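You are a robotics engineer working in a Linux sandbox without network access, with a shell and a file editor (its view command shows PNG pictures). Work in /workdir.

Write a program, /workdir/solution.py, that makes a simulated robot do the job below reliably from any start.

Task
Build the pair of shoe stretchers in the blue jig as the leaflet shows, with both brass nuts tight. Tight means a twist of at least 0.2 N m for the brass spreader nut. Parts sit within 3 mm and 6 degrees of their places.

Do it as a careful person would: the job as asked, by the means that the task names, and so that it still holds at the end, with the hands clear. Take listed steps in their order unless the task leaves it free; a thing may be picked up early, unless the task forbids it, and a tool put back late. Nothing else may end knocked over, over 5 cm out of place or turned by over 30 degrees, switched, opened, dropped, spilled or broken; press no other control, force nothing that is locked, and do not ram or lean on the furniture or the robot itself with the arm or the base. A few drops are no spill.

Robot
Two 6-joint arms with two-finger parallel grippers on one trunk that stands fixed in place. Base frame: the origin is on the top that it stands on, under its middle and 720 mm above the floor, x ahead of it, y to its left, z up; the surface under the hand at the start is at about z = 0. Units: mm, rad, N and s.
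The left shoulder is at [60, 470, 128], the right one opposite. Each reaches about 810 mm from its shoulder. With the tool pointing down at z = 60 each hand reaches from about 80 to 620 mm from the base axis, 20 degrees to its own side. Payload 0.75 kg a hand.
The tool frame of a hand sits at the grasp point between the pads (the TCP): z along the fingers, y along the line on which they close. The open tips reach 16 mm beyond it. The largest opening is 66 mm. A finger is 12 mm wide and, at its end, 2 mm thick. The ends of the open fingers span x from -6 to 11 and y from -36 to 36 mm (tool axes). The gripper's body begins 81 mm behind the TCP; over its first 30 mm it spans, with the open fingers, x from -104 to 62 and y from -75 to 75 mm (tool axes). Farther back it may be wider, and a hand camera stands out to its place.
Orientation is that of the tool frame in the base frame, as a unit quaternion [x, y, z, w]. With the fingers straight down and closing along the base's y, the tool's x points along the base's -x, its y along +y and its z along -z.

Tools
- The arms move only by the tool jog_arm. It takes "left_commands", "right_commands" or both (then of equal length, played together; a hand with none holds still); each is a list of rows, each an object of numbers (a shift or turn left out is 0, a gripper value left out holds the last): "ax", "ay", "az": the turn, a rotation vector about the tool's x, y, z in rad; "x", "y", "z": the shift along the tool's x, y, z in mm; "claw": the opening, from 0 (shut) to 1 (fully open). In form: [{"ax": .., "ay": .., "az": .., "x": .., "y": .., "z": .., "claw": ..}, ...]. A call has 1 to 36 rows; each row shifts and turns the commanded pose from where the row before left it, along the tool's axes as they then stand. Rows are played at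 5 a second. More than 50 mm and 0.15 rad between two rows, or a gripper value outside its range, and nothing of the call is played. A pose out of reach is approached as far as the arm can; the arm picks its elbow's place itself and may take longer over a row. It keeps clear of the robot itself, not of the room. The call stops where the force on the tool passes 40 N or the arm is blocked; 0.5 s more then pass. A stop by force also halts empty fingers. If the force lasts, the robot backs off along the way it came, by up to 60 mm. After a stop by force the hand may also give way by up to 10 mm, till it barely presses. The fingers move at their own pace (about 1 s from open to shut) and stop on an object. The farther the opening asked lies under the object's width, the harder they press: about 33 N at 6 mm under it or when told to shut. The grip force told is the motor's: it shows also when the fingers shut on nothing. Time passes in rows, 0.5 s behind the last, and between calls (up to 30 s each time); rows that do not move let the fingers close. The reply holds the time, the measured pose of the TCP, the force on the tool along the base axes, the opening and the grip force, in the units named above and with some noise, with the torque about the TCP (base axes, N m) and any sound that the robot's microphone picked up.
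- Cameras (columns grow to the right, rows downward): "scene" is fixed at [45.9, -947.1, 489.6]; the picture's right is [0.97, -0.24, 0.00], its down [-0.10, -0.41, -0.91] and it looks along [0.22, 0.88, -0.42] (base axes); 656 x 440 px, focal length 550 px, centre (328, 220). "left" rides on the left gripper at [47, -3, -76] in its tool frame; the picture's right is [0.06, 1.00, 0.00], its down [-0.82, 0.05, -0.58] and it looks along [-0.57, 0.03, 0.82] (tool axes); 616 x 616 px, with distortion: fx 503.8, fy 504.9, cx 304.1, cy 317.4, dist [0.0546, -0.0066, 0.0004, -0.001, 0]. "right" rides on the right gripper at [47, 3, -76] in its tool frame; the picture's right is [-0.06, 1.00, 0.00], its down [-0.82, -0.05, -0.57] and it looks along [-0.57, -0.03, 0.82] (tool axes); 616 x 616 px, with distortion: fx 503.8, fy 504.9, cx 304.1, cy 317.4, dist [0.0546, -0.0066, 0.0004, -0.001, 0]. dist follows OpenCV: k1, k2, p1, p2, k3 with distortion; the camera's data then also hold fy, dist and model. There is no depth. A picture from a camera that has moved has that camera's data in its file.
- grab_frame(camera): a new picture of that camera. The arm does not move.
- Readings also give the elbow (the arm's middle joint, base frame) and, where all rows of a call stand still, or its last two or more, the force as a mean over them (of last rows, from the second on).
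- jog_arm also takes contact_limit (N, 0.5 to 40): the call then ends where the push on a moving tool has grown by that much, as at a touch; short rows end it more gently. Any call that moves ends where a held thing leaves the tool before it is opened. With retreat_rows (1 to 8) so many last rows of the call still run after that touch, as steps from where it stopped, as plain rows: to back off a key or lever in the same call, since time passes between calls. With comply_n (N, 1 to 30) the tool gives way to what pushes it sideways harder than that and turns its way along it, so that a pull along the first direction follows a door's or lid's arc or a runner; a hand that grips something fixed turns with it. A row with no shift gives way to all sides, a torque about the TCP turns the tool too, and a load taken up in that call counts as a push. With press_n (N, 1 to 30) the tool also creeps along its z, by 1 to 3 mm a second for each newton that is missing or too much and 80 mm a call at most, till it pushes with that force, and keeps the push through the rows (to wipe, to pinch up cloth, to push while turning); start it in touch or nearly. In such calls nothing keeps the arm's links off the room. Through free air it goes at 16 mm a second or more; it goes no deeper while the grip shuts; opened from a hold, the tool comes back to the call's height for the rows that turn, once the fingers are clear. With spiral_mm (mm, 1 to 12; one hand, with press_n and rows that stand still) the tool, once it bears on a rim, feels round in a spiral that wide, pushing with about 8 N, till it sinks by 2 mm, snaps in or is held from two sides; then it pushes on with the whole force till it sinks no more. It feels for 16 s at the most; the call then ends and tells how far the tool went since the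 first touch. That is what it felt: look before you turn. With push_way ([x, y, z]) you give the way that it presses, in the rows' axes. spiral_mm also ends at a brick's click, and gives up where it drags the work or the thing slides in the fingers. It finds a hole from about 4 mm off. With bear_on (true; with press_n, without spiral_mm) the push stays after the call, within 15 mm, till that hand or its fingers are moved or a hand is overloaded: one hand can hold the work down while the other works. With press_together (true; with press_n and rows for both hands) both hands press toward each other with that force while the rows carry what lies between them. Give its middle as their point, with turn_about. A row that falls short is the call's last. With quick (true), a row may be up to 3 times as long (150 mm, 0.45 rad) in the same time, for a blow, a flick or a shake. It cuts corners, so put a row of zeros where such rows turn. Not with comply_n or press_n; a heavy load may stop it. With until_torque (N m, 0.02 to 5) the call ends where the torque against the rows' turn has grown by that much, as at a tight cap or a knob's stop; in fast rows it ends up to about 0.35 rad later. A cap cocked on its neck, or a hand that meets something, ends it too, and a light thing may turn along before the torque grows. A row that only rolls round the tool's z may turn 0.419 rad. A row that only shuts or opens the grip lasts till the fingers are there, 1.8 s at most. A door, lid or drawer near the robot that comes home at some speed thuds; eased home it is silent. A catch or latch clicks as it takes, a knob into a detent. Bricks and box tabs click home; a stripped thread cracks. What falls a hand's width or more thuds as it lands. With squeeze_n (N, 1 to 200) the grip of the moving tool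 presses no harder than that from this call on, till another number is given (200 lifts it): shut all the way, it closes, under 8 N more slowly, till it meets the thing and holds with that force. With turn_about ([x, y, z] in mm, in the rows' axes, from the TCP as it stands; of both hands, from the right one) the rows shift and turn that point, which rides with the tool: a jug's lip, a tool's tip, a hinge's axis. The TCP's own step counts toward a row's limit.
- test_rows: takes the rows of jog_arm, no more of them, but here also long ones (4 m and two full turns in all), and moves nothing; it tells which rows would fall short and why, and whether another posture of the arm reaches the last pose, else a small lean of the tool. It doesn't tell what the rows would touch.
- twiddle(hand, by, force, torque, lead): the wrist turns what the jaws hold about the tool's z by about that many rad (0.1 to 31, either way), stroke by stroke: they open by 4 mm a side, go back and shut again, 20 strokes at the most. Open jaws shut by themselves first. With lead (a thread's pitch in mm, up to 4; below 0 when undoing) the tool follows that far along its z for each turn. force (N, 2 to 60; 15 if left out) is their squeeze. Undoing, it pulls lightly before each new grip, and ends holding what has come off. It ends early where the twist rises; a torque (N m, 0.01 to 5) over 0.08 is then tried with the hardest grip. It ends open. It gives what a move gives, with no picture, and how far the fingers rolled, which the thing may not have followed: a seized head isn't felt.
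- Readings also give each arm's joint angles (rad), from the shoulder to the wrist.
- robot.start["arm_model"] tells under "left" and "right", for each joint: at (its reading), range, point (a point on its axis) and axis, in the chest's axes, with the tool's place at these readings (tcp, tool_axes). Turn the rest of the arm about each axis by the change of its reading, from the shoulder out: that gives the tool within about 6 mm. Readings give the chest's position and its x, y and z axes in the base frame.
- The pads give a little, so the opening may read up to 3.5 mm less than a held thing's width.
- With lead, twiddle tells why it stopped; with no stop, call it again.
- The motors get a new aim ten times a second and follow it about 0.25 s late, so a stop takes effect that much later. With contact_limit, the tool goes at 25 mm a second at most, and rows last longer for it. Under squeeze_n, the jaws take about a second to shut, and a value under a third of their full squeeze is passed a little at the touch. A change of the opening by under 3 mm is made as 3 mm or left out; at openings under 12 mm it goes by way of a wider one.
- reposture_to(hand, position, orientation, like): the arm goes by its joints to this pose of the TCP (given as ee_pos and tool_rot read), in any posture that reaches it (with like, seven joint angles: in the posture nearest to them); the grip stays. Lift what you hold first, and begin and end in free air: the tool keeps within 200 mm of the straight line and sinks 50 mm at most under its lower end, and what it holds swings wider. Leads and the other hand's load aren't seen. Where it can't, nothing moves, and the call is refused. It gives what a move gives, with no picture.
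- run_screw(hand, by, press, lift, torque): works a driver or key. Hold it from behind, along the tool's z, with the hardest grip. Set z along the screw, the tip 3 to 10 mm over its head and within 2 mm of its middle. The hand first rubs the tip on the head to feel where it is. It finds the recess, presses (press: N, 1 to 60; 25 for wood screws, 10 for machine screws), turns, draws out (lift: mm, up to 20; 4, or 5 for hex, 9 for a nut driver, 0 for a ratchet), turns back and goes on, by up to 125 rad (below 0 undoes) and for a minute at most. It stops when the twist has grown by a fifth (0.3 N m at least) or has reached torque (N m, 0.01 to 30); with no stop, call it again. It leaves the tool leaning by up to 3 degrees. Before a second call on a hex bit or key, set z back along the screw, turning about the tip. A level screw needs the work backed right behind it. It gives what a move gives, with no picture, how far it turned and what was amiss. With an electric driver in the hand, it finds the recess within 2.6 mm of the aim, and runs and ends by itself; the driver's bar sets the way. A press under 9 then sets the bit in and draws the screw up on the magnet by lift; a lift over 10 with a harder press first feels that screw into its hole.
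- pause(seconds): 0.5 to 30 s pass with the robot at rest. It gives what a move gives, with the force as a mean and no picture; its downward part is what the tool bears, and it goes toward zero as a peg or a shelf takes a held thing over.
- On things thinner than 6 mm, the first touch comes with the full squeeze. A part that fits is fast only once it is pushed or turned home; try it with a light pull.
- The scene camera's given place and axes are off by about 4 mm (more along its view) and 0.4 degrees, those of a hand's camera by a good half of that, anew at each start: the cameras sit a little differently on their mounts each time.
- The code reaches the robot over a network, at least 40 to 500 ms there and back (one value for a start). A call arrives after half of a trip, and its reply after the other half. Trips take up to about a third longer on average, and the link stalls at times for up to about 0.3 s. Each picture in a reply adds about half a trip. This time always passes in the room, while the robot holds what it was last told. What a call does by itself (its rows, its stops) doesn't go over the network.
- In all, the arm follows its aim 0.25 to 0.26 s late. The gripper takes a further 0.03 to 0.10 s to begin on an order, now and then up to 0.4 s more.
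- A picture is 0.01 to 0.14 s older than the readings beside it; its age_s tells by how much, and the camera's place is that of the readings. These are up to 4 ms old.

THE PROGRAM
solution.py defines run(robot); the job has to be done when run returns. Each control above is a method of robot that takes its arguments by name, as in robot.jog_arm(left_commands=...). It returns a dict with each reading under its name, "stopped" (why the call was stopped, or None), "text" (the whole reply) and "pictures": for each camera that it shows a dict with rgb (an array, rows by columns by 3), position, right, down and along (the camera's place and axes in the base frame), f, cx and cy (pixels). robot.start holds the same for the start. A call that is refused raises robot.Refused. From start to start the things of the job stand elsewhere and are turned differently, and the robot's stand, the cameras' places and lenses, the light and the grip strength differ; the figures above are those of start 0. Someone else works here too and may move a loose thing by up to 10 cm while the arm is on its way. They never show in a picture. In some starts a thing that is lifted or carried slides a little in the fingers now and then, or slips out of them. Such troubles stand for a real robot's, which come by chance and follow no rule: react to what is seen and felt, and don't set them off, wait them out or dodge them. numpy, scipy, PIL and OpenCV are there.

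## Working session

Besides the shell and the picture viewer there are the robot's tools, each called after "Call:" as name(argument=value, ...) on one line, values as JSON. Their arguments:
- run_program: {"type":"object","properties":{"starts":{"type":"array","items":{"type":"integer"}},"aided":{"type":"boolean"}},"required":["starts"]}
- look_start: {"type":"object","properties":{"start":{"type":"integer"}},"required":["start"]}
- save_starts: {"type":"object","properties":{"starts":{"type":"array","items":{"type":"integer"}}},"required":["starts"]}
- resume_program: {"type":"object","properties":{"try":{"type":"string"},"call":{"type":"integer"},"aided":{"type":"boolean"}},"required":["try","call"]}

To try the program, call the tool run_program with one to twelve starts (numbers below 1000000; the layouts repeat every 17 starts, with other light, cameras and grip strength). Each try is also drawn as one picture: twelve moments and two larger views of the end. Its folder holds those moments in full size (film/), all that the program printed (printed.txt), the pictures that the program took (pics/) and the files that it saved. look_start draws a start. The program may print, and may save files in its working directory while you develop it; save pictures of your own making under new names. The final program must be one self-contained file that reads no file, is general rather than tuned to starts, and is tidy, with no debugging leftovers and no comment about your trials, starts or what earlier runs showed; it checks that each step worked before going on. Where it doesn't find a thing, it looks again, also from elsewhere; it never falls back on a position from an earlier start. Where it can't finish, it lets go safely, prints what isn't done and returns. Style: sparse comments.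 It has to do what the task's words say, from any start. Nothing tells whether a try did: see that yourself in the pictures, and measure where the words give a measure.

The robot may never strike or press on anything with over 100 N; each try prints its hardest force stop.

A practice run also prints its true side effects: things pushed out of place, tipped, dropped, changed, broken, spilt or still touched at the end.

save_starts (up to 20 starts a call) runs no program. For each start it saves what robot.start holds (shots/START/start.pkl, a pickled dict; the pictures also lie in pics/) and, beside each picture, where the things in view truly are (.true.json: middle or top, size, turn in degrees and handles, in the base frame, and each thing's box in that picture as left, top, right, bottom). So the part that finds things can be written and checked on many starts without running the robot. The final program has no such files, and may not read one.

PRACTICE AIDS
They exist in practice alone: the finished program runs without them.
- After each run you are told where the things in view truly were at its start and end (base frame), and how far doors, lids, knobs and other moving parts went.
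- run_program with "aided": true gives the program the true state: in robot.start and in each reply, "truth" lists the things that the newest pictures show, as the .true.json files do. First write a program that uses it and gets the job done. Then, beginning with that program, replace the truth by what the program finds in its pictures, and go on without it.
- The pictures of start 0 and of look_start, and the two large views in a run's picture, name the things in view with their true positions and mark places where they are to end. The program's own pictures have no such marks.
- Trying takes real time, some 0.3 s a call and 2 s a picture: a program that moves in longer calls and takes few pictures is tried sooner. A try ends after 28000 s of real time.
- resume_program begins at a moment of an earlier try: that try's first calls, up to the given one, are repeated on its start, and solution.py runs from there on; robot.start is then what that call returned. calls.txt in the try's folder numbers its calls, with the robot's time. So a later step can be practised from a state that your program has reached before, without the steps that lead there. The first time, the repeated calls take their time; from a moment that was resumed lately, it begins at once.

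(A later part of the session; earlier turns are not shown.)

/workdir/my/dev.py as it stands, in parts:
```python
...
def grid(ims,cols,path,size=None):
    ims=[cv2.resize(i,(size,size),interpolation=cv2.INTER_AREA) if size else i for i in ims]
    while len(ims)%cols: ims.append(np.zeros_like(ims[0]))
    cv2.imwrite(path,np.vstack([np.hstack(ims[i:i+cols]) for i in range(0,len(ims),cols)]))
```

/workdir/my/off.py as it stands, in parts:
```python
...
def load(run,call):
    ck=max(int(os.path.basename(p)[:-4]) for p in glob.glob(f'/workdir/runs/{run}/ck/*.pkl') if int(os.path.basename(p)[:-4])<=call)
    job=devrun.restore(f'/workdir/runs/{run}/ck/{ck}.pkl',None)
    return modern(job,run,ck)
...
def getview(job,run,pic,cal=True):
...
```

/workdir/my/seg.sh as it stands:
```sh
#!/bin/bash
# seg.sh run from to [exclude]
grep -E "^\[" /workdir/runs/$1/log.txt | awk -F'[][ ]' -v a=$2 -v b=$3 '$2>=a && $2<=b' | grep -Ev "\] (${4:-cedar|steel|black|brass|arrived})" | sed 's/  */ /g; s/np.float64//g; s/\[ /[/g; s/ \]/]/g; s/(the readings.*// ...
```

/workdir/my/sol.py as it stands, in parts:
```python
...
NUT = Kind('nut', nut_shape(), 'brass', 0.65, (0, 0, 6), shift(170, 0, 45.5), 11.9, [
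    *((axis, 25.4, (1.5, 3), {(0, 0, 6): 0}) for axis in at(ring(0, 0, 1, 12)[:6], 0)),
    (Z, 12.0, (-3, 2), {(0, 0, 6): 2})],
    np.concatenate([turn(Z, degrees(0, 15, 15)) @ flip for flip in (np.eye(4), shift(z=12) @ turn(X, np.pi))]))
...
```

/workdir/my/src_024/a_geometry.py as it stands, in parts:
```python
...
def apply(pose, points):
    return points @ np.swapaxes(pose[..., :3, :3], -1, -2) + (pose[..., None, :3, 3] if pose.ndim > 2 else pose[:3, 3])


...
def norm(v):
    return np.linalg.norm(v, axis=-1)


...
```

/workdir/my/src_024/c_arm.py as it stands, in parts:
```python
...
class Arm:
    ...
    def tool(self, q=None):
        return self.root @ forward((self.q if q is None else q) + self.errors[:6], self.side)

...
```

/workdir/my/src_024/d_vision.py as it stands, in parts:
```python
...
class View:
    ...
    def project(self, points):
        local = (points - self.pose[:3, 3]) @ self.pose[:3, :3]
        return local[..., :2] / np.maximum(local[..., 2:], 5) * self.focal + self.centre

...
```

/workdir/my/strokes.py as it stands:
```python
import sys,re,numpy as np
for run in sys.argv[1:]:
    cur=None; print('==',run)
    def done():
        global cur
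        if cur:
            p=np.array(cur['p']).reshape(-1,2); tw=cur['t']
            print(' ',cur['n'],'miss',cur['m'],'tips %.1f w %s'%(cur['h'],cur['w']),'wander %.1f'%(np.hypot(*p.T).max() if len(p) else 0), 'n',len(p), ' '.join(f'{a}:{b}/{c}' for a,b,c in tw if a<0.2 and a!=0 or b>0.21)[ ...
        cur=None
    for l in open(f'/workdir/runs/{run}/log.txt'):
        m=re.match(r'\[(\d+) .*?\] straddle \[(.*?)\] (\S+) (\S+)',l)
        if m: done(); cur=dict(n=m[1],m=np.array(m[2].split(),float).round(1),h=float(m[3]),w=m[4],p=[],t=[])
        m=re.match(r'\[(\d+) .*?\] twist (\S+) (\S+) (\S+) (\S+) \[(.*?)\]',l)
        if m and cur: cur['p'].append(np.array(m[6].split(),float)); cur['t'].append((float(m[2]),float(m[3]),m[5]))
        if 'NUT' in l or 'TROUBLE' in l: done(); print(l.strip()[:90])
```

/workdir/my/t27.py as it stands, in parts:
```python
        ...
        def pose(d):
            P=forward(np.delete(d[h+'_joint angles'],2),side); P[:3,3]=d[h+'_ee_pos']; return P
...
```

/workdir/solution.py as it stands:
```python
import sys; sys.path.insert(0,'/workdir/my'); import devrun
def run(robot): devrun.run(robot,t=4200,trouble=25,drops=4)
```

Call:
run_program(starts=[2001,2002,2003,2004,2005,2006,2007,2008,2009,2010,2011,2012])

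```text
start 2001: the program ran to its end; ended at 1652 s after 984 calls; force stops 0; side effects: none; picture: runs/025_start2001/film.png
truly, at the start (base frame, mm): stretcher spine middle [343.0, 175.0, 39.0], turned -90.0 degrees; cedar toe half middle [407.0, -233.0, 27.0], turned -90.0 degrees; cedar toe half middle [407.0, -166.0, 27.0], turned -90.0 degrees; cedar heel block middle [279.0, -244.0, 32.0], turned 55.0 degrees; spreader wedge middle [421.0, 410.0, 24.0], turned -107.0 degrees; stretcher spine middle [441.0, 259.0, 39.0], turned 92.0 degrees; cedar toe half middle [355.0, -464.0, 20.0], turned 137.0 degrees; cedar heel block middle [233.0, -418.0, 32.0], turned -43.0 degrees; spreader wedge middle [293.0, 446.0, 13.0], turned -62.0 degrees; brass spreader nut middle [148.0, 218.0, 6.0], turned 161.0 degrees; brass spreader nut middle [285.0, -309.0, 17.0], turned 24.0 degrees; stretcher jig middle [348.0, 0.0, 18.0], turned -90.0 degrees; stretcher board middle [348.0, 0.0, 11.0], turned -90.0 degrees; leaflet middle [620.0, -14.0, 133.0], turned -91.0 degrees
truly, at the end (base frame, mm): stretcher spine middle [332.0, -55.0, 50.0], turned -90.0 degrees; cedar toe half middle [422.0, 82.0, 42.0], turned -90.0 degrees; cedar toe half middle [422.0, 30.0, 42.0], turned -90.0 degrees; cedar heel block middle [252.0, 56.0, 46.0], turned -90.0 degrees; spreader wedge middle [400.0, 56.0, 53.0], turned 90.0 degrees; stretcher spine middle [333.0, 56.0, 50.0], turned -90.0 degrees; cedar toe half middle [422.0, -29.0, 42.0], turned -91.0 degrees; cedar toe half middle [422.0, -82.0, 42.0], turned -91.0 degrees; cedar heel block middle [252.0, -54.0, 46.0], turned -90.0 degrees; spreader wedge middle [399.0, -55.0, 53.0], turned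 89.0 degrees; brass spreader nut middle [400.0, 56.0, 73.0], turned -94.0 degrees; brass spreader nut middle [399.0, -55.0, 73.0], turned 140.0 degrees; stretcher jig middle [348.0, 0.0, 18.0], turned -90.0 degrees; stretcher board middle [348.0, 0.0, 11.0], turned -90.0 degrees

start 2002: the program ran to its end; ended at 1553 s after 1010 calls; force stops 0; side effects: none; picture: runs/025_start2002/film.png
truly, at the start (base frame, mm): stretcher spine middle [372.0, 207.0, 39.0], turned 92.0 degrees; cedar toe half middle [407.0, -233.0, 27.0], turned -90.0 degrees; cedar toe half middle [407.0, -166.0, 27.0], turned -90.0 degrees; cedar heel block middle [179.0, -170.0, 27.0], turned 3.0 degrees; spreader wedge middle [411.0, 400.0, 24.0], turned -31.0 degrees; stretcher spine middle [482.0, 299.0, 37.0], turned 81.0 degrees; cedar toe half middle [378.0, -472.0, 17.0], turned 135.0 degrees; cedar toe half middle [407.0, -301.0, 27.0], turned -90.0 degrees; cedar heel block middle [269.0, -227.0, 32.0], turned -114.0 degrees; spreader wedge middle [335.0, 388.0, 24.0], turned -162.0 degrees; brass spreader nut middle [255.0, 395.0, 17.0], turned 140.0 degrees; brass spreader nut middle [231.0, -401.0, 17.0], turned -163.0 degrees; stretcher jig middle [348.0, 0.0, 18.0], turned -90.0 degrees; stretcher board middle [348.0, 0.0, 11.0], turned -90.0 degrees; leaflet middle [621.0, 20.0, 133.0], turned -90.0 degrees
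truly, at the end (base frame, mm): stretcher spine middle [333.0, -55.0, 50.0], turned -90.0 degrees; cedar toe half middle [422.0, 82.0, 42.0], turned -90.0 degrees; cedar toe half middle [422.0, 30.0, 42.0], turned -90.0 degrees; cedar heel block middle [252.0, 56.0, 46.0], turned -90.0 degrees; spreader wedge middle [399.0, 56.0, 53.0], turned -90.0 degrees; stretcher spine middle [332.0, 56.0, 50.0], turned -90.0 degrees; cedar toe half middle [423.0, -29.0, 42.0], turned -91.0 degrees; cedar toe half middle [423.0, -82.0, 42.0], turned -91.0 degrees; cedar heel block middle [253.0, -54.0, 46.0], turned -91.0 degrees; spreader wedge middle [401.0, -55.0, 53.0], turned 89.0 degrees; brass spreader nut middle [399.0, 56.0, 73.0], turned -106.0 degrees; brass spreader nut middle [400.0, -55.0, 73.0], turned -66.0 degrees; stretcher jig middle [348.0, 0.0, 18.0], turned -90.0 degrees; stretcher board middle [348.0, 0.0, 11.0], turned -90.0 degrees

start 2003: the program ran to its end; ended at 2009 s after 1225 calls; force stops 0; side effects: none; picture: runs/025_start2003/film.png
truly, at the start (base frame, mm): stretcher spine middle [343.0, 175.0, 39.0], turned -90.0 degrees; cedar toe half middle [407.0, -233.0, 27.0], turned -90.0 degrees; cedar toe half middle [407.0, -166.0, 27.0], turned -90.0 degrees; cedar heel block middle [216.0, -330.0, 32.0], turned -79.0 degrees; spreader wedge middle [457.0, 436.0, 19.0], turned 163.0 degrees; stretcher spine middle [343.0, 270.0, 39.0], turned -90.0 degrees; cedar toe half middle [327.0, -449.0, 23.0], turned -163.0 degrees; cedar toe half middle [420.0, -475.0, 19.0], turned -152.0 degrees; cedar heel block middle [184.0, -261.0, 28.0], turned 102.0 degrees; spreader wedge middle [478.0, 313.0, 24.0], turned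 -103.0 degrees; brass spreader nut middle [192.0, 299.0, 13.0], turned -29.0 degrees; brass spreader nut middle [127.0, -180.0, 6.0], turned 138.0 degrees; stretcher jig middle [348.0, 0.0, 18.0], turned -90.0 degrees; stretcher board middle [348.0, 0.0, 11.0], turned -90.0 degrees; leaflet middle [618.0, 10.0, 133.0], turned -90.0 degrees
truly, at the end (base frame, mm): stretcher spine middle [333.0, 56.0, 50.0], turned -90.0 degrees; cedar toe half middle [422.0, 82.0, 42.0], turned -90.0 degrees; cedar toe half middle [423.0, -82.0, 42.0], turned -91.0 degrees; cedar heel block middle [254.0, -54.0, 46.0], turned -90.0 degrees; spreader wedge middle [400.0, 56.0, 53.0], turned 89.0 degrees; stretcher spine middle [334.0, -55.0, 50.0], turned -90.0 degrees; cedar toe half middle [424.0, -29.0, 42.0], turned -90.0 degrees; cedar toe half middle [423.0, 29.0, 42.0], turned -90.0 degrees; cedar heel block middle [253.0, 56.0, 46.0], turned -90.0 degrees; spreader wedge middle [401.0, -55.0, 53.0], turned 89.0 degrees; brass spreader nut middle [400.0, 56.0, 73.0], turned 87.0 degrees; brass spreader nut middle [401.0, -55.0, 73.0], turned -143.0 degrees; stretcher jig middle [348.0, 0.0, 18.0], turned -90.0 degrees; stretcher board middle [348.0, 0.0, 11.0], turned -90.0 degrees

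start 2004: the program ran to its end; ended at 2781 s after 1401 calls; force stops 0; side effects: none; picture: runs/025_start2004/film.png
truly, at the start (base frame, mm): stretcher spine middle [343.0, 175.0, 39.0], turned -90.0 degrees; cedar toe half middle [381.0, -468.0, 19.0], turned 133.0 degrees; cedar toe half middle [407.0, -166.0, 27.0], turned -90.0 degrees; cedar heel block middle [242.0, -155.0, 32.0], turned -90.0 degrees; spreader wedge middle [410.0, 416.0, 24.0], turned -150.0 degrees; stretcher spine middle [326.0, 292.0, 39.0], turned 87.0 degrees; cedar toe half middle [407.0, -368.0, 27.0], turned -90.0 degrees; cedar toe half middle [407.0, -301.0, 27.0], turned -90.0 degrees; cedar heel block middle [230.0, -255.0, 32.0], turned -103.0 degrees; spreader wedge middle [341.0, 444.0, 13.0], turned -116.0 degrees; brass spreader nut middle [186.0, 230.0, 11.0], turned 20.0 degrees; brass spreader nut middle [217.0, -315.0, 17.0], turned 178.0 degrees; stretcher jig middle [348.0, 0.0, 18.0], turned -90.0 degrees; stretcher board middle [348.0, 0.0, 11.0], turned -90.0 degrees; leaflet middle [622.0, 29.0, 133.0], turned -88.0 degrees
truly, at the end (base frame, mm): stretcher spine middle [332.0, -55.0, 50.0], turned -90.0 degrees; cedar toe half middle [423.0, -29.0, 42.0], turned -91.0 degrees; cedar toe half middle [422.0, 30.0, 42.0], turned -90.0 degrees; cedar heel block middle [252.0, 56.0, 46.0], turned -90.0 degrees; spreader wedge middle [399.0, 56.0, 53.0], turned 90.0 degrees; stretcher spine middle [332.0, 56.0, 50.0], turned -90.0 degrees; cedar toe half middle [422.0, 82.0, 42.0], turned -90.0 degrees; cedar toe half middle [422.0, -82.0, 42.0], turned -91.0 degrees; cedar heel block middle [252.0, -54.0, 46.0], turned -90.0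 degrees; spreader wedge middle [399.0, -55.0, 53.0], turned 89.0 degrees; brass spreader nut middle [399.0, 56.0, 73.0], turned 91.0 degrees; brass spreader nut middle [399.0, -55.0, 73.0], turned -29.0 degrees; stretcher jig middle [348.0, 0.0, 18.0], turned -90.0 degrees; stretcher board middle [348.0, 0.0, 11.0], turned -90.0 degrees

start 2005: the program ran to its end; ended at 1758 s after 984 calls; force stops 0; side effects: none; picture: runs/025_start2005/film.png
truly, at the start (base frame, mm): stretcher spine middle [383.0, 172.0, 39.0], turned 99.0 degrees; cedar toe half middle [407.0, -233.0, 27.0], turned -90.0 degrees; cedar toe half middle [407.0, -166.0, 27.0], turned -90.0 degrees; cedar heel block middle [245.0, -150.0, 32.0], turned 1.0 degrees; spreader wedge middle [495.0, 363.0, 24.0], turned 7.0 degrees; stretcher spine middle [343.0, 270.0, 39.0], turned -90.0 degrees; cedar toe half middle [396.0, -454.0, 22.0], turned 144.0 degrees; cedar toe half middle [407.0, -301.0, 27.0], turned -90.0 degrees; cedar heel block middle [250.0, -416.0, 32.0], turned -138.0 degrees; spreader wedge middle [432.0, 393.0, 24.0], turned 92.0 degrees; brass spreader nut middle [207.0, 158.0, 17.0], turned 35.0 degrees; brass spreader nut middle [239.0, -328.0, 17.0], turned -36.0 degrees; stretcher jig middle [348.0, 0.0, 18.0], turned -90.0 degrees; stretcher board middle [348.0, 0.0, 11.0], turned -90.0 degrees; leaflet middle [627.0, 45.0, 133.0], turned -86.0 degrees
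truly, at the end (base frame, mm): stretcher spine middle [333.0, -55.0, 50.0], turned -90.0 degrees; cedar toe half middle [422.0, 83.0, 42.0], turned -90.0 degrees; cedar toe half middle [422.0, 30.0, 42.0], turned -90.0 degrees; cedar heel block middle [253.0, 56.0, 46.0], turned -90.0 degrees; spreader wedge middle [400.0, -56.0, 53.0], turned -89.0 degrees; stretcher spine middle [333.0, 56.0, 50.0], turned -90.0 degrees; cedar toe half middle [423.0, -30.0, 42.0], turned -91.0 degrees; cedar toe half middle [422.0, -82.0, 42.0], turned -90.0 degrees; cedar heel block middle [253.0, -54.0, 46.0], turned -90.0 degrees; spreader wedge middle [399.0, 56.0, 53.0], turned -90.0 degrees; brass spreader nut middle [400.0, 56.0, 73.0], turned 143.0 degrees; brass spreader nut middle [400.0, -56.0, 73.0], turned 100.0 degrees; stretcher jig middle [348.0, 0.0, 18.0], turned -90.0 degrees; stretcher board middle [348.0, 0.0, 11.0], turned -90.0 degrees

start 2006: the program ran to its end; ended at 1816 s after 996 calls; force stops 0; side effects: none; picture: runs/025_start2006/film.png
truly, at the start (base frame, mm): stretcher spine middle [343.0, 175.0, 39.0], turned -90.0 degrees; cedar toe half middle [363.0, -459.0, 17.0], turned -119.0 degrees; cedar toe half middle [407.0, -166.0, 27.0], turned -90.0 degrees; cedar heel block middle [233.0, -163.0, 32.0], turned -89.0 degrees; spreader wedge middle [461.0, 449.0, 13.0], turned 66.0 degrees; stretcher spine middle [424.0, 259.0, 39.0], turned -93.0 degrees; cedar toe half middle [407.0, -368.0, 27.0], turned -90.0 degrees; cedar toe half middle [407.0, -301.0, 27.0], turned -90.0 degrees; cedar heel block middle [244.0, -281.0, 32.0], turned -65.0 degrees; spreader wedge middle [349.0, 413.0, 24.0], turned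 116.0 degrees; brass spreader nut middle [217.0, 337.0, 17.0], turned 31.0 degrees; brass spreader nut middle [237.0, -342.0, 17.0], turned 92.0 degrees; stretcher jig middle [348.0, 0.0, 18.0], turned -90.0 degrees; stretcher board middle [348.0, 0.0, 11.0], turned -90.0 degrees; leaflet middle [636.0, -12.0, 133.0], turned -89.0 degrees
truly, at the end (base frame, mm): stretcher spine middle [332.0, -56.0, 50.0], turned -90.0 degrees; cedar toe half middle [422.0, -30.0, 42.0], turned -90.0 degrees; cedar toe half middle [424.0, 28.0, 42.0], turned -91.0 degrees; cedar heel block middle [254.0, 55.0, 46.0], turned -90.0 degrees; spreader wedge middle [400.0, -57.0, 53.0], turned -90.0 degrees; stretcher spine middle [334.0, 55.0, 50.0], turned -90.0 degrees; cedar toe half middle [424.0, 81.0, 42.0], turned -90.0 degrees; cedar toe half middle [422.0, -83.0, 42.0], turned -90.0 degrees; cedar heel block middle [252.0, -55.0, 46.0], turned -90.0 degrees; spreader wedge middle [401.0, 54.0, 53.0], turned -90.0 degrees; brass spreader nut middle [401.0, 55.0, 73.0], turned 119.0 degrees; brass spreader nut middle [399.0, -56.0, 73.0], turned -170.0 degrees; stretcher jig middle [348.0, 0.0, 18.0], turned -90.0 degrees; stretcher board middle [348.0, 0.0, 11.0], turned -90.0 degrees

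start 2007: the program ran to its end; ended at 2042 s after 1210 calls; force stops 0; side effects: none; picture: runs/025_start2007/film.png
truly, at the start (base frame, mm): stretcher spine middle [343.0, 175.0, 39.0], turned -90.0 degrees; cedar toe half middle [407.0, -233.0, 27.0], turned -90.0 degrees; cedar toe half middle [407.0, -166.0, 27.0], turned -90.0 degrees; cedar heel block middle [185.0, -264.0, 28.0], turned 166.0 degrees; spreader wedge middle [314.0, 379.0, 24.0], turned -40.0 degrees; stretcher spine middle [343.0, 270.0, 39.0], turned -90.0 degrees; cedar toe half middle [386.0, -463.0, 17.0], turned 95.0 degrees; cedar toe half middle [407.0, -301.0, 27.0], turned -90.0 degrees; cedar heel block middle [290.0, -202.0, 32.0], turned 19.0 degrees; spreader wedge middle [494.0, 231.0, 24.0], turned 175.0 degrees; brass spreader nut middle [218.0, 417.0, 17.0], turned -35.0 degrees; brass spreader nut middle [203.0, -394.0, 17.0], turned -147.0 degrees; stretcher jig middle [348.0, 0.0, 18.0], turned -90.0 degrees; stretcher board middle [348.0, 0.0, 11.0], turned -90.0 degrees; leaflet middle [625.0, -32.0, 133.0], turned -91.0 degrees
truly, at the end (base frame, mm): stretcher spine middle [333.0, -55.0, 50.0], turned -91.0 degrees; cedar toe half middle [423.0, 81.0, 42.0], turned -90.0 degrees; cedar toe half middle [424.0, 28.0, 42.0], turned -90.0 degrees; cedar heel block middle [253.0, -55.0, 46.0], turned -90.0 degrees; spreader wedge middle [402.0, 55.0, 53.0], turned -90.0 degrees; stretcher spine middle [334.0, 55.0, 50.0], turned -90.0 degrees; cedar toe half middle [423.0, -30.0, 42.0], turned -91.0 degrees; cedar toe half middle [422.0, -83.0, 42.0], turned -91.0 degrees; cedar heel block middle [253.0, 55.0, 46.0], turned -91.0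 degrees; spreader wedge middle [401.0, -56.0, 53.0], turned 89.0 degrees; brass spreader nut middle [401.0, 55.0, 73.0], turned 132.0 degrees; brass spreader nut middle [400.0, -56.0, 73.0], turned -74.0 degrees; stretcher jig middle [348.0, 0.0, 18.0], turned -90.0 degrees; stretcher board middle [348.0, 0.0, 11.0], turned -90.0 degrees

start 2008: the program ran to its end; ended at 1668 s after 870 calls; force stops 0; side effects: none; picture: runs/025_start2008/film.png
truly, at the start (base frame, mm): stretcher spine middle [343.0, 175.0, 39.0], turned -90.0 degrees; cedar toe half middle [407.0, -233.0, 27.0], turned -90.0 degrees; cedar toe half middle [407.0, -166.0, 27.0], turned -90.0 degrees; cedar heel block middle [209.0, -397.0, 32.0], turned -81.0 degrees; spreader wedge middle [392.0, 360.0, 24.0], turned 21.0 degrees; stretcher spine middle [343.0, 270.0, 39.0], turned -90.0 degrees; cedar toe half middle [407.0, -368.0, 27.0], turned -90.0 degrees; cedar toe half middle [373.0, -468.0, 17.0], turned -80.0 degrees; cedar heel block middle [208.0, -183.0, 32.0], turned 83.0 degrees; spreader wedge middle [509.0, 349.0, 14.0], turned 6.0 degrees; brass spreader nut middle [204.0, 236.0, 17.0], turned -39.0 degrees; brass spreader nut middle [250.0, -238.0, 17.0], turned -157.0 degrees; stretcher jig middle [348.0, 0.0, 18.0], turned -90.0 degrees; stretcher board middle [348.0, 0.0, 11.0], turned -90.0 degrees; leaflet middle [624.0, 28.0, 133.0], turned -93.0 degrees
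truly, at the end (base frame, mm): stretcher spine middle [333.0, 54.0, 50.0], turned -90.0 degrees; cedar toe half middle [408.0, -233.0, 27.0], turned -90.0 degrees; cedar toe half middle [408.0, -166.0, 27.0], turned -90.0 degrees; cedar heel block middle [209.0, -397.0, 32.0], turned -81.0 degrees; spreader wedge middle [392.0, 360.0, 24.0], turned 21.0 degrees; stretcher spine middle [342.0, 113.0, 31.0], turned 61.0 degrees; cedar toe half middle [408.0, -368.0, 27.0], turned -90.0 degrees; cedar toe half middle [373.0, -468.0, 17.0], turned -80.0 degrees; cedar heel block middle [209.0, -183.0, 32.0], turned 83.0 degrees; spreader wedge middle [509.0, 349.0, 14.0], turned 6.0 degrees; brass spreader nut middle [204.0, 236.0, 17.0], turned -39.0 degrees; brass spreader nut middle [250.0, -238.0, 17.0], turned -157.0 degrees; stretcher jig middle [348.0, 0.0, 18.0], turned -90.0 degrees; stretcher board middle [348.0, 0.0, 11.0], turned -90.0 degrees
Not done: the spine of the right stretcher is not in place.
Not done: the left toe half of the left stretcher is not in place.
Not done: the left toe half of the right stretcher is not in place.
Not done: the right toe half of the left stretcher is not in place.
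Not done: the right toe half of the right stretcher is not in place.
Not done: the heel block of the left stretcher is not in place.
Not done: the heel block of the right stretcher is not in place.
Not done: the wedge of the left stretcher is not in place.
Not done: the wedge of the right stretcher is not in place.
Not done: the nut of the left stretcher is not in place.
Not done: the nut of the right stretcher is not in place.

start 2009: the program ran to its end; ended at 1768 s after 1088 calls; force stops 0; side effects: none; picture: runs/025_start2009/film.png
truly, at the start (base frame, mm): stretcher spine middle [343.0, 175.0, 39.0], turned -90.0 degrees; cedar toe half middle [407.0, -233.0, 27.0], turned -90.0 degrees; cedar toe half middle [407.0, -166.0, 27.0], turned -90.0 degrees; cedar heel block middle [283.0, -435.0, 27.0], turned 59.0 degrees; spreader wedge middle [492.0, 321.0, 24.0], turned 127.0 degrees; stretcher spine middle [343.0, 270.0, 39.0], turned -90.0 degrees; cedar toe half middle [407.0, -368.0, 27.0], turned -90.0 degrees; cedar toe half middle [407.0, -301.0, 27.0], turned -90.0 degrees; cedar heel block middle [237.0, -197.0, 32.0], turned 165.0 degrees; spreader wedge middle [337.0, 394.0, 24.0], turned -135.0 degrees; brass spreader nut middle [268.0, 330.0, 17.0], turned -90.0 degrees; brass spreader nut middle [152.0, -24.0, 6.0], turned -71.0 degrees; stretcher jig middle [348.0, 0.0, 18.0], turned -90.0 degrees; stretcher board middle [348.0, 0.0, 11.0], turned -90.0 degrees; leaflet middle [636.0, -34.0, 133.0], turned -91.0 degrees
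truly, at the end (base frame, mm): stretcher spine middle [332.0, -55.0, 50.0], turned -91.0 degrees; cedar toe half middle [422.0, -30.0, 42.0], turned -91.0 degrees; cedar toe half middle [424.0, 29.0, 42.0], turned -90.0 degrees; cedar heel block middle [253.0, -55.0, 46.0], turned -91.0 degrees; spreader wedge middle [400.0, -57.0, 53.0], turned 89.0 degrees; stretcher spine middle [334.0, 55.0, 50.0], turned -90.0 degrees; cedar toe half middle [423.0, 81.0, 42.0], turned -90.0 degrees; cedar toe half middle [421.0, -83.0, 42.0], turned -91.0 degrees; cedar heel block middle [254.0, 56.0, 46.0], turned -90.0 degrees; spreader wedge middle [401.0, 55.0, 53.0], turned 90.0 degrees; brass spreader nut middle [401.0, 55.0, 73.0], turned 49.0 degrees; brass spreader nut middle [399.0, -56.0, 73.0], turned 31.0 degrees; stretcher jig middle [348.0, 0.0, 18.0], turned -90.0 degrees; stretcher board middle [348.0, 0.0, 11.0], turned -90.0 degrees

start 2010: the program ran to its end; ended at 1714 s after 980 calls; force stops 0; side effects: none; picture: runs/025_start2010/film.png
truly, at the start (base frame, mm): stretcher spine middle [343.0, 175.0, 39.0], turned -90.0 degrees; cedar toe half middle [407.0, -233.0, 27.0], turned -90.0 degrees; cedar toe half middle [407.0, -166.0, 27.0], turned -90.0 degrees; cedar heel block middle [239.0, -157.0, 32.0], turned 39.0 degrees; spreader wedge middle [410.0, 334.0, 24.0], turned 17.0 degrees; stretcher spine middle [343.0, 270.0, 39.0], turned -90.0 degrees; cedar toe half middle [407.0, -301.0, 27.0], turned -90.0 degrees; cedar heel block middle [198.0, -273.0, 32.0], turned -118.0 degrees; spreader wedge middle [517.0, 379.0, 13.0], turned -10.0 degrees; brass spreader nut middle [74.0, 136.0, 6.0], turned -35.0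 degrees; brass spreader nut middle [211.0, -395.0, 17.0], turned 26.0 degrees; stretcher jig middle [348.0, 0.0, 18.0], turned -90.0 degrees; stretcher board middle [348.0, 0.0, 11.0], turned -90.0 degrees; leaflet middle [621.0, 44.0, 133.0], turned -89.0 degrees
truly, at the end (base frame, mm): stretcher spine middle [333.0, -55.0, 50.0], turned -90.0 degrees; cedar toe half middle [421.0, 82.0, 42.0], turned -90.0 degrees; cedar toe half middle [421.0, 29.0, 42.0], turned -90.0 degrees; cedar heel block middle [252.0, 56.0, 46.0], turned -90.0 degrees; spreader wedge middle [399.0, 56.0, 53.0], turned -91.0 degrees; stretcher spine middle [332.0, 56.0, 50.0], turned -90.0 degrees; cedar toe half middle [422.0, -30.0, 42.0], turned -91.0 degrees; cedar toe half middle [423.0, -82.0, 42.0], turned -90.0 degrees; cedar heel block middle [252.0, -55.0, 46.0], turned -90.0 degrees; spreader wedge middle [401.0, -56.0, 54.0], turned -90.0 degrees; brass spreader nut middle [65.0, 1.0, 12.0], turned 152.0 degrees; brass spreader nut middle [399.0, 56.0, 73.0], turned -165.0 degrees; stretcher jig middle [348.0, 0.0, 18.0], turned -90.0 degrees; stretcher board middle [348.0, 0.0, 11.0], turned -90.0 degrees; leaflet middle [621.0, 44.0, 133.0], turned -89.0 degrees
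Not done: the nut of the right stretcher is not in place.

start 2011: the program ran to its end; ended at 2209 s after 1283 calls; force stops 0; side effects: none; picture: runs/025_start2011/film.png
truly, at the start (base frame, mm): stretcher spine middle [343.0, 175.0, 39.0], turned -90.0 degrees; cedar toe half middle [407.0, -233.0, 27.0], turned -90.0 degrees; cedar toe half middle [407.0, -166.0, 27.0], turned -90.0 degrees; cedar heel block middle [221.0, -381.0, 32.0], turned -175.0 degrees; spreader wedge middle [557.0, 267.0, 14.0], turned -73.0 degrees; stretcher spine middle [343.0, 270.0, 39.0], turned -90.0 degrees; cedar toe half middle [372.0, -483.0, 17.0], turned -36.0 degrees; cedar toe half middle [407.0, -301.0, 27.0], turned -90.0 degrees; cedar heel block middle [256.0, -160.0, 32.0], turned -5.0 degrees; spreader wedge middle [465.0, 460.0, 15.0], turned 22.0 degrees; brass spreader nut middle [201.0, 431.0, 11.0], turned 114.0 degrees; brass spreader nut middle [212.0, -243.0, 17.0], turned 127.0 degrees; stretcher jig middle [348.0, 0.0, 18.0], turned -90.0 degrees; stretcher board middle [348.0, 0.0, 11.0], turned -90.0 degrees; leaflet middle [619.0, -59.0, 133.0], turned -88.0 degrees
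truly, at the end (base frame, mm): stretcher spine middle [332.0, -55.0, 50.0], turned -90.0 degrees; cedar toe half middle [424.0, 81.0, 42.0], turned -90.0 degrees; cedar toe half middle [423.0, 29.0, 42.0], turned -90.0 degrees; cedar heel block middle [252.0, -55.0, 46.0], turned -91.0 degrees; spreader wedge middle [400.0, -56.0, 53.0], turned -91.0 degrees; stretcher spine middle [334.0, 56.0, 50.0], turned -90.0 degrees; cedar toe half middle [422.0, -30.0, 42.0], turned -90.0 degrees; cedar toe half middle [422.0, -82.0, 42.0], turned -91.0 degrees; cedar heel block middle [254.0, 56.0, 46.0], turned -90.0 degrees; spreader wedge middle [401.0, 55.0, 53.0], turned -90.0 degrees; brass spreader nut middle [401.0, 55.0, 73.0], turned -48.0 degrees; brass spreader nut middle [399.0, -56.0, 73.0], turned -128.0 degrees; stretcher jig middle [348.0, 0.0, 18.0], turned -90.0 degrees; stretcher board middle [348.0, 0.0, 11.0], turned -90.0 degrees; leaflet middle [619.0, -59.0, 133.0], turned -88.0 degrees

start 2012: the program ran to its end; ended at 4200 s after 3447 calls; force stops 0; side effects: none; picture: runs/025_start2012/film.png
truly, at the start (base frame, mm): stretcher spine middle [343.0, 175.0, 39.0], turned -90.0 degrees; cedar toe half middle [407.0, -233.0, 27.0], turned -90.0 degrees; cedar toe half middle [407.0, -166.0, 27.0], turned -90.0 degrees; cedar heel block middle [234.0, -172.0, 32.0], turned -111.0 degrees; spreader wedge middle [465.0, 365.0, 24.0], turned -111.0 degrees; stretcher spine middle [343.0, 270.0, 39.0], turned -90.0 degrees; cedar toe half middle [407.0, -368.0, 27.0], turned -90.0 degrees; cedar toe half middle [407.0, -301.0, 27.0], turned -90.0 degrees; cedar heel block middle [207.0, -288.0, 32.0], turned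 75.0 degrees; spreader wedge middle [414.0, 376.0, 24.0], turned -89.0 degrees; brass spreader nut middle [232.0, 428.0, 12.0], turned -64.0 degrees; brass spreader nut middle [292.0, -401.0, 17.0], turned 30.0 degrees; stretcher jig middle [348.0, 0.0, 18.0], turned -90.0 degrees; stretcher board middle [348.0, 0.0, 11.0], turned -90.0 degrees; leaflet middle [618.0, 40.0, 133.0], turned -91.0 degrees
truly, at the end (base frame, mm): stretcher spine middle [334.0, -53.0, 50.0], turned -90.0 degrees; cedar toe half middle [423.0, 84.0, 42.0], turned -92.0 degrees; cedar toe half middle [422.0, 31.0, 42.0], turned -90.0 degrees; cedar heel block middle [253.0, 58.0, 46.0], turned -90.0 degrees; spreader wedge middle [401.0, -53.0, 54.0], turned 89.0 degrees; stretcher spine middle [333.0, 58.0, 50.0], turned -90.0 degrees; cedar toe half middle [423.0, -27.0, 42.0], turned -91.0 degrees; cedar toe half middle [423.0, -80.0, 42.0], turned -90.0 degrees; cedar heel block middle [253.0, -53.0, 46.0], turned -90.0 degrees; spreader wedge middle [399.0, 58.0, 54.0], turned 85.0 degrees; brass spreader nut middle [401.0, 58.0, 73.0], turned -62.0 degrees; brass spreader nut middle [292.0, -400.0, 17.0], turned 30.0 degrees; stretcher jig middle [348.0, 2.0, 18.0], turned -90.0 degrees; stretcher board middle [348.0, 1.0, 11.0], turned -90.0 degrees; leaflet middle [618.0, 40.0, 133.0], turned -91.0 degrees
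END time
```

```bash
cd /workdir/my; cp pure_024.py ../solution.py; for r in ../runs/025_start*; do echo "== $r"; grep -hE "DROP|TROUBLE|no plan|lumped" $r/log.txt | grep -v "let go for" | sed 's/np.float64//g; s/  */ /g' | cut -c1-90 | awk '{k=$4 $5 $6 $7 $8; c[k]++; if(c[k]<=2 || $4=="DROP") print}' | head -14; done
```

```text
== ../runs/025_start2001
[186 p68 t407] DROP left toe half [-68.8 -67.93 182.52] 0.0
== ../runs/025_start2002
[369 p116 t725] DROP wedge [ 58.08 245.05 120.09] 0.0
[451 p136 t891] TROUBLE the grip on the nut has failed
== ../runs/025_start2003
[112 p48 t246] DROP spine [-11.91 109.75 151.79] 0.0
[128 p54 t283] no plan 1 1.2 False
[128 p54 t283] no plan 1 -1 False
[231 p81 t494] DROP left toe half [ 33.51 -194.39 117.09] 0.0
[324 p104 t679] DROP right toe half [ 81.91 -55.46 132.46] 0.0
[343 p109 t721] TROUBLE the right arm was stopped on its way
[413 p128 t864] DROP right toe half [-141.18 21.35 97.08] 0.0
[454 p139 t936] no plan 1 1.2 False
[454 p139 t936] no plan 1 -1 False
== ../runs/025_start2004
[136 p57 t311] TROUBLE the left arm was stopped on its way
[267 p88 t613] DROP left toe half [ 105.8 -346.48 95.6 ] 0.0
[360 p110 t807] DROP heel block [-88.77 -16.51 140.83] 0.0
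[383 p117 t867] TROUBLE the right arm was stopped on its way
== ../runs/025_start2005
[229 p79 t528] DROP left toe half [ 105.55 -340.01 99.22] 0.0
[303 p96 t677] DROP right toe half [ 89.9 -173.3 95.87] 0.0
== ../runs/025_start2006
[318 p100 t743] DROP heel block [ -80.12 -179.26 90.84] 0.0
[381 p115 t883] DROP wedge [140.68 137.45 135.24] 0.0
== ../runs/025_start2007
[113 p49 t244] DROP spine [ -6.45 175.89 150.82] 0.0
[272 p89 t581] DROP left toe half [-17.84 167.28 115.78] 0.0
[392 p116 t829] DROP heel block [-85.55 35.33 130.31] 0.0
[418 p122 t887] TROUBLE the left arm was stopped on its way
[546 p153 t1151] DROP nut [-124.7 169.59 98.4 ] 0.0
== ../runs/025_start2008
[113 p49 t235] DROP spine [-13.18 82.53 129.18] 0.0
[225 p97 t449] DROP spine [-17.32 57.73 102.91] 0.0
[246 p102 t489] DROP spine [-16.27 58.61 100.04] 0.0
== ../runs/025_start2009
[140 p56 t286] DROP spine [ 0.23 20.13 179. ] 0.0
[211 p78 t431] DROP left toe half [-52.26 -88.39 181.57] 0.0
[270 p94 t550] no plan 1 1.2 False
[270 p94 t550] no plan 1 -1 False
[280 p96 t575] no plan 1 1.2 False
[280 p96 t575] no plan 1 -1 False
[283 p96 t583] DROP left toe half [-52.78 56.77 100. ] 0.0
[377 p120 t783] DROP right toe half [ 83.81 -72.8 128.92] 0.0
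== ../runs/025_start2010
[113 p49 t238] DROP spine [-20.57 56.7 102.3 ] 0.0
[123 p52 t252] no plan 1 1.2 False
[123 p52 t252] no plan 1 -1 False
[221 p74 t455] DROP left toe half [ 6.71 52.18 145.51] 0.0
[424 p120 t880] DROP heel block [-109.43 -153.04 102.57] 0.0
[532 p146 t1089] DROP nut [-51.61 47.54 147.36] 0.0
[951 p215 t1656] no plan 1 1.2 False
[951 p215 t1656] no plan 1 -1 False
[951 p215 t1656] no plan 1 1.2 True
[951 p215 t1656] no plan 0 1.2 False
[951 p215 t1656] no plan 1 -4 False
[951 p215 t1656] no plan 1 -4 True
[951 p215 t1656] TROUBLE no grip takes the nut to its place
[953 p215 t1662] TROUBLE the left arm finds no place to look from
== ../runs/025_start2011
[153 p61 t306] DROP spine [ 7.94 78.44 167.07] 0.0
[212 p75 t442] DROP left toe half [-120.32 -48.74 127.04] 0.0
[331 p101 t718] TROUBLE the grip on the right toe half has failed
[391 p113 t836] DROP right toe half [ 79.48 -104.98 110.12] 0.0
[412 p118 t872] DROP right toe half [ 74.04 -101.14 136.87] 0.0
[422 p121 t888] no plan 1 1.2 False
[494 p137 t1055] no plan 1 1.2 False
[494 p137 t1055] no plan 1 -1 False
== ../runs/025_start2012
[119 p52 t246] DROP spine [-16.66 56.68 104.9 ] 0.0
[463 p129 t941] DROP wedge [127.15 115.99 133.84] 0.0
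[539 p145 t1102] DROP nut [ 44. 318.49 90.63] 0.0
[561 p150 t1139] DROP nut [ 75.88 132.72 110.21] 0.0
[581 p155 t1179] TROUBLE the left arm was stopped on its way
[1427 p186 t2083] TROUBLE the nut does not get tight
[2176 p207 t2860] TROUBLE the nut does not get tight
```

```bash
cd /workdir/my; W=150 ./seg.sh 025_start2012 561 700 'arrived|way|settle|trace|review.*(toe|heel)|twist|plan' | head -70; python3 strokes.py 025_start2012 | head -40 | cut -c1-220
```

```text
[561 p150 t1139] DROP nut [75.88 132.72 110.21] 0.0
[561 p150 t1139] TROUBLE let go for practice
[571 p153 t1155] review wedge 1 [52.14 54.12 53.85] 0.79 0.32 [0.78 0.36 0.79 0.21 -0.76 0.61]
[571 p153 t1155] brass [79.88 168.62 18.] 0.78 0.93 nut
[571 p153 t1155] -- nut 1
[573 p154 t1163] confirm nut 0.84 0.1 0.0 0
[577 p154 t1171] at grip [[0.55 -0.75 -0.65]]
[578 p154 t1172] gripped 24.8 25.4
[580 p155 t1174] load 0.77 [0.43 0.04 0.05 -0.37 -0.7 -0.03] 24.8
[580 p155 t1174] -- nut 1
[581 p155 t1179] STOPPED jog_arm stopped in row 17 (left hand): the held thing left the tool; the commanded pose is now the measured one
[581 p155 t1179] TROUBLE the left arm was stopped on its way
[591 p158 t1195] review wedge 1 [52.28 53.77 53.85] 0.83 0.37 [0.47 0.45 0.17 0.65 0.1 0.64]
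[591 p158 t1195] brass [59.68 148.12 18.] 0.76 0.89 nut
[591 p158 t1195] -- nut 1
[593 p159 t1202] confirm nut 0.86 0.1 0.0 0
[597 p159 t1209] at grip [[1.46 -0.3 0.02]]
[598 p159 t1210] gripped 24.6 25.4
[600 p160 t1212] load 0.75 [-0.06 0.06 -0.09 -0.27 0.47 -0.03] 24.6
[600 p160 t1212] -- nut 1
[602 p161 t1218] load 0.7 [-0.09 -0.02 -0.05 0.02 0.93 -0.12] 24.6
[602 p161 t1218] spine 0.78 [-0.32 0.43 -0. 0.01 0.01 0.25] [-0.21 0.5 0.]
[602 p161 t1218] miss [-1.89 4.05 46.98] slack [0.35 0.06 -0.06]
[606 p162 t1225] slid 0.68 0.72 [-0.6 0.05 1.01 -0.59 -0.6 0.17]
[606 p162 t1225] load 0.72 [-0.7 -0.01 0.96 -0.42 -0.41 0.12] 24.6
[606 p162 t1225] spine 0.78 [-0.04 0.23 -0. -0.02 0.01 -0.02] [-0.21 0.5 0.]
[606 p162 t1225] miss [0.46 -0.12 -1.26] slack [0.23 0. -0.06]
[607 p162 t1228] STOPPED jog_arm stopped in row 3 (left hand): the force on the tool changed by as much as was asked; the commanded pose now lies on t
[607 p162 t1228] touch
[607 p162 t1228] down [-1.15 0.29 12.92]
[607 p162 t1228] BLOCKED
[608 p162 t1229] -- nut 1
[610 p163 t1231] load 0.68 [-0.14 -0.05 -0.07 -0.21 1.49 -0.24] 24.6
[610 p163 t1231] spine 0.78 [-0.05 0.01 -0.01 -0.01 0.01 0.01] [-0.21 0.52 0.]
[610 p163 t1231] miss [-3.79 1.52 39.01] slack [-0. -0.02 0.02]
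[614 p164 t1238] load 0.72 [-0.17 -0.07 -0.09 0.51 -2.2 0.06] 24.6
[614 p164 t1238] spine 0.78 [-0.02 0.06 -0.01 -0.01 0.01 -0.09] [-0.21 0.52 0.]
[614 p164 t1238] miss [0.17 -0.11 -0.88] slack [0.06 0.13 -0.13]
[615 p164 t1241] down [0.33 0.21 1.97]
[620 p165 t1246] SET nut 1 0.55 0.59 [0.28 -0.02 -0.] [0.28 -0.02 -1.21 -0.6 0.44 -0.14]
[626 p168 t1257] review wedge -1 [52.52 -55.77 53.85] 0.74 0.3 [0.41 0.78 -0.22 0.14 0.06 -0.57]
[626 p168 t1257] review nut None [51.98 54.27 78.9] 0.9 0.87 [0.71 -0.46 -5.36 -0.29 0.07 0.29]
[626 p168 t1257] -- nut 1
[630 p169 t1263] spine 0.8 [-0.32 0.31 0.04 -0.02 -0.02 0.12] [-0.21 0.52 0.]
[630 p169 t1263] nut 0.8 0.2 [0.47 -0.04 0.]
[637 p169 t1272] round nut [0.3 0.91 2.22]
[638 p169 t1273] straddle [0.1 0.81 1.82] 7.066706164913015 25.1
[673 p170 t1305] spine 0.82 [0.12 0.54 0.04 -0.02 -0.03 0.09] [-0.21 0.52 0.]
[673 p170 t1305] nut 0.83 0.0 [0.63 0.2 0.]
[681 p170 t1316] round nut [0.96 0.92 1.32]
[689 p170 t1328] round nut [0.16 1.01 -0.25]
[690 p170 t1329] straddle [0.46 1.73 -1.87] 3.1330864169217136 24.8
== 025_start2012
[119 p52 t246] TROUBLE let go for practice
[463 p129 t941] TROUBLE let go for practice
[539 p145 t1102] TROUBLE let go for practice
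[561 p150 t1139] TROUBLE let go for practice
[581 p155 t1179] TROUBLE the left arm was stopped on its way
  638 miss [0.1 0.8 1.8] tips 7.1 w 25.1 wander 0.9 n 28 0.1:0.05/25.1 0.1:0.02/25.1 0.1:0.07/25.1
  690 miss [ 0.5  1.7 -1.9] tips 3.1 w 24.8 wander 0.8 n 29 0.1:0.03/24.8 0.1:0.03/24.8 0.1:0.0/24.2
  733 miss [0.6 1.4 1.5] tips 6.5 w 24.6 wander 0.9 n 29 0.1:0.05/24.6 0.1:0.01/24.6 0.1:0.01/24.6
  779 miss [0.6 0.4 1.5] tips 6.5 w 25.1 wander 0.9 n 29 0.1:0.0/25.1 0.1:0.03/25.1 0.1:0.06/25.1
  831 miss [0.8 1.5 1.2] tips 6.2 w 24.8 wander 1.1 n 29 0.1:0.02/24.8 0.1:0.04/24.8 0.1:0.02/24.2
  876 miss [0.3 1.2 0.2] tips 5.2 w 24.6 wander 1.1 n 29 0.1:0.06/24.6 0.1:0.03/24.6 0.1:0.04/24.6
  917 miss [0.6 0.2 0.6] tips 5.6 w 25.1 wander 1.2 n 29 0.1:0.02/25.1 0.1:0.01/25.1 0.1:0.04/25.1
  968 miss [ 0.1  0.4 -1. ] tips 4.0 w 24.8 wander 1.0 n 29 0.1:0.01/24.8 0.1:0.05/24.8 0.1:0.03/24.2
  1015 miss [-0.3  0.5 -1.1] tips 3.9 w 24.4 wander 1.7 n 29 0.1:0.08/24.4 0.1:0.07/24.4 0.1:0.07/24.2
  1060 miss [0.4 1.2 0.8] tips 5.8 w 24.8 wander 1.1 n 29 0.1:0.08/24.8 0.1:0.07/24.8 0.1:-0.01/24.8
  1102 miss [0.4 0.7 0.8] tips 5.8 w 25.1 wander 0.8 n 29 0.1:0.02/25.1 0.1:0.05/25.1 0.1:0.08/25.1
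  1144 miss [ 0.4  1.2 -0.8] tips 4.2 w 24.4 wander 1.6 n 29 0.1:0.02/24.2 0.1:0.01/24.2 0.1:0.04/24.2
  1186 miss [0.6 0.4 1.2] tips 6.2 w 24.6 wander 1.0 n 29 0.1:0.06/24.6 0.1:-0.01/24.6 0.1:0.07/24.2
  1229 miss [ 0.2  0.9 -0.4] tips 4.6 w 25.1 wander 1.2 n 29 0.1:0.05/25.1 0.1:0.05/25.1 0.1:0.04/25.1
  1271 miss [0.2 2.1 0.5] tips 5.5 w 25.1 wander 3.3 n 17 0.1:0.01/25.1 0.1:-0.01/25.1
  1302 miss [1.  0.5 0.4] tips 5.4 w 25.1 wander 0.4 n 29 0.1:0.03/25.1 0.1:0.02/25.1 0.1:0.06/25.1
  1350 miss [-0.4  1.9  1. ] tips 6.0 w 24.6 wander 1.7 n 29 0.1:0.04/24.6 0.1:0.02/24.6 0.1:0.04/23.9
  1394 miss [ 0.1  0.6 -0.4] tips 4.6 w 24.8 wander 1.2 n 29 0.1:0.05/24.8 0.1:0.03/24.8 0.1:0.02/24.6
[1427 p186 t2083] TROUBLE the nut does not get tight
  1448 miss [0.9 0.6 0. ] tips 5.9 w 25.1 wander 0.8 n 18 0.1:0.03/25.1 0.1:0.06/25.1 0.1:0.03/25.1
  1479 miss [-0.8  1.2  0.9] tips 5.9 w 24.4 wander 1.9 n 29 0.1:0.0/24.2 0.1:0.03/24.2 0.1:0.04/23.9
  1529 miss [0.8 0.7 1. ] tips 6.0 w 24.6 wander 0.8 n 29 0.1:-0.01/24.6 0.1:0.04/24.6 0.1:0.04/24.6
  1573 miss [0.7 0.6 0.2] tips 5.2 w 25.1 wander 0.8 n 29 0.1:-0.01/25.1 0.1:-0.01/25.1 0.1:0.02/25.1
  1617 miss [0.1 0.3 0.4] tips 5.4 w 24.8 wander 1.5 n 29 0.1:0.03/24.8 0.1:-0.01/24.8 0.1:-0.02/24.2
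  1660 miss [0.8 0.7 0.7] tips 5.7 w 24.6 wander 0.9 n 29 0.1:0.03/24.6 0.1:0.04/24.6 0.1:0.02/24.2
  1707 miss [ 0.5 -0.   1.6] tips 6.6 w 25.1 wander 1.4 n 29 0.1:0.01/25.1 0.1:0.02/25.1 0.1:-0.01/24.8
  1751 miss [-0.4  1.1  0.7] tips 5.7 w 25.1 wander 1.9 n 29 0.1:0.03/25.1 0.1:-0.01/25.1 0.1:-0.0/25.1
  1793 miss [0.2 1.  1.7] tips 6.7 w 24.4 wander 1.6 n 29 0.1:0.02/24.2 0.1:-0.02/24.2 0.1:0.02/23.9
  1833 miss [0.3 0.8 2.3] tips 7.3 w 24.6 wander 1.3 n 29 0.1:-0.0/24.6 0.1:-0.01/24.6 0.1:0.0/24.6
  1875 miss [-0.   2.3 -2.7] tips 2.3 w 25.1 wander 0.0 n 0 
  1888 miss [ 0.7 -0.1  1.1] tips 6.1 w 25.1 wander 1.5 n 29 0.1:0.06/25.1 0.1:0.03/25.1 0.1:0.01/25.1
  1928 miss [-0.1  0.9  1.9] tips 6.9 w 24.8 wander 2.0 n 29 0.1:0.02/24.8 0.1:0.01/24.8 0.1:0.03/24.6
  1975 miss [0.6 0.9 1.3] tips 6.3 w 23.9 wander 0.8 n 29 0.1:0.04/23.9 0.1:0.06/23.9 0.1:0.01/23.9
  2016 miss [-0.3  1.4  2.2] tips 7.2 w 24.8 wander 2.0 n 29 0.1:-0.01/24.8 0.1:0.01/24.8 0.1:0.05/24.8
```

```bash
cd /workdir/my; cat > t43.py <<'EOF'
from off import *
sol.LOG=lambda *a:None
ims=[]
for run,call,pic in (('025_start2012',530,144),('025_start2012',560,149),('025_start2012',573,154),('025_start2012',593,159),('025_start2012',608,164),('025_start2012',630,169),('025_start2012',630,175),('025_start2012',1440,190)):
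    job=load(run,call); v=getview(job,run,pic)
    if v.arm.load and pic in(164,): P=apply(v.tool@v.arm.load.pose,NUT.shape.middle)
    else: P=min((p.place for p in job.parts if p.kind is NUT),key=lambda p:norm(p-v.tool[:3,3]))
    c=615-v.project(P).round().astype(int); h=int(22*v.focal/norm(P-v.pose[:3,3])); c=np.clip(c,h,616-h)
    im=v.image[::-1,::-1,::-1][c[1]-h:c[1]+h,c[0]-h:c[0]+h]; ims.append(cv2.resize(im,(400,400),interpolation=cv2.INTER_CUBIC))
grid(ims,4,'o.png')
EOF
python3 t43.py; for r in ../runs/02[235]_*; do awk -v r=$(basename $r) '/\] -- /{k=$5} /\] down/{if(k=="nut"){d=$0}} /SET nut/{sub(/.*down/,"",d); printf "%s ",d}' $r/log.txt; done | sed 's/\[ */[/g; s/ *\]/]/g; s/  */ /g' | tr ']' '\n' | awk '{print $NF}' | sort -n | tr '\n' ' '
```

```text
  1.97 5.5 5.94 6.22 6.41 6.5 6.52 6.55 6.55 6.57 6.63 6.64 6.68 6.69 6.69 6.71 6.71 6.76 6.81 6.81 6.82 6.84 6.85 6.88 6.92 6.93 6.95 6.98 7. 7.04 7.06 7.08 7.11 7.12 7.14 7.19 7.21 7.21 7.22 7.26 7.27 7.28 7.3 7.31 7.31 7.33 7.35 7.36 7.36 7.46 7.49 7.53 7.54 7.55 7.57 7.58 7.61 7.62 7.64 7.66 7.72 7.78 7.79 7.88 7.93 8.46 8.6 8.71 
```

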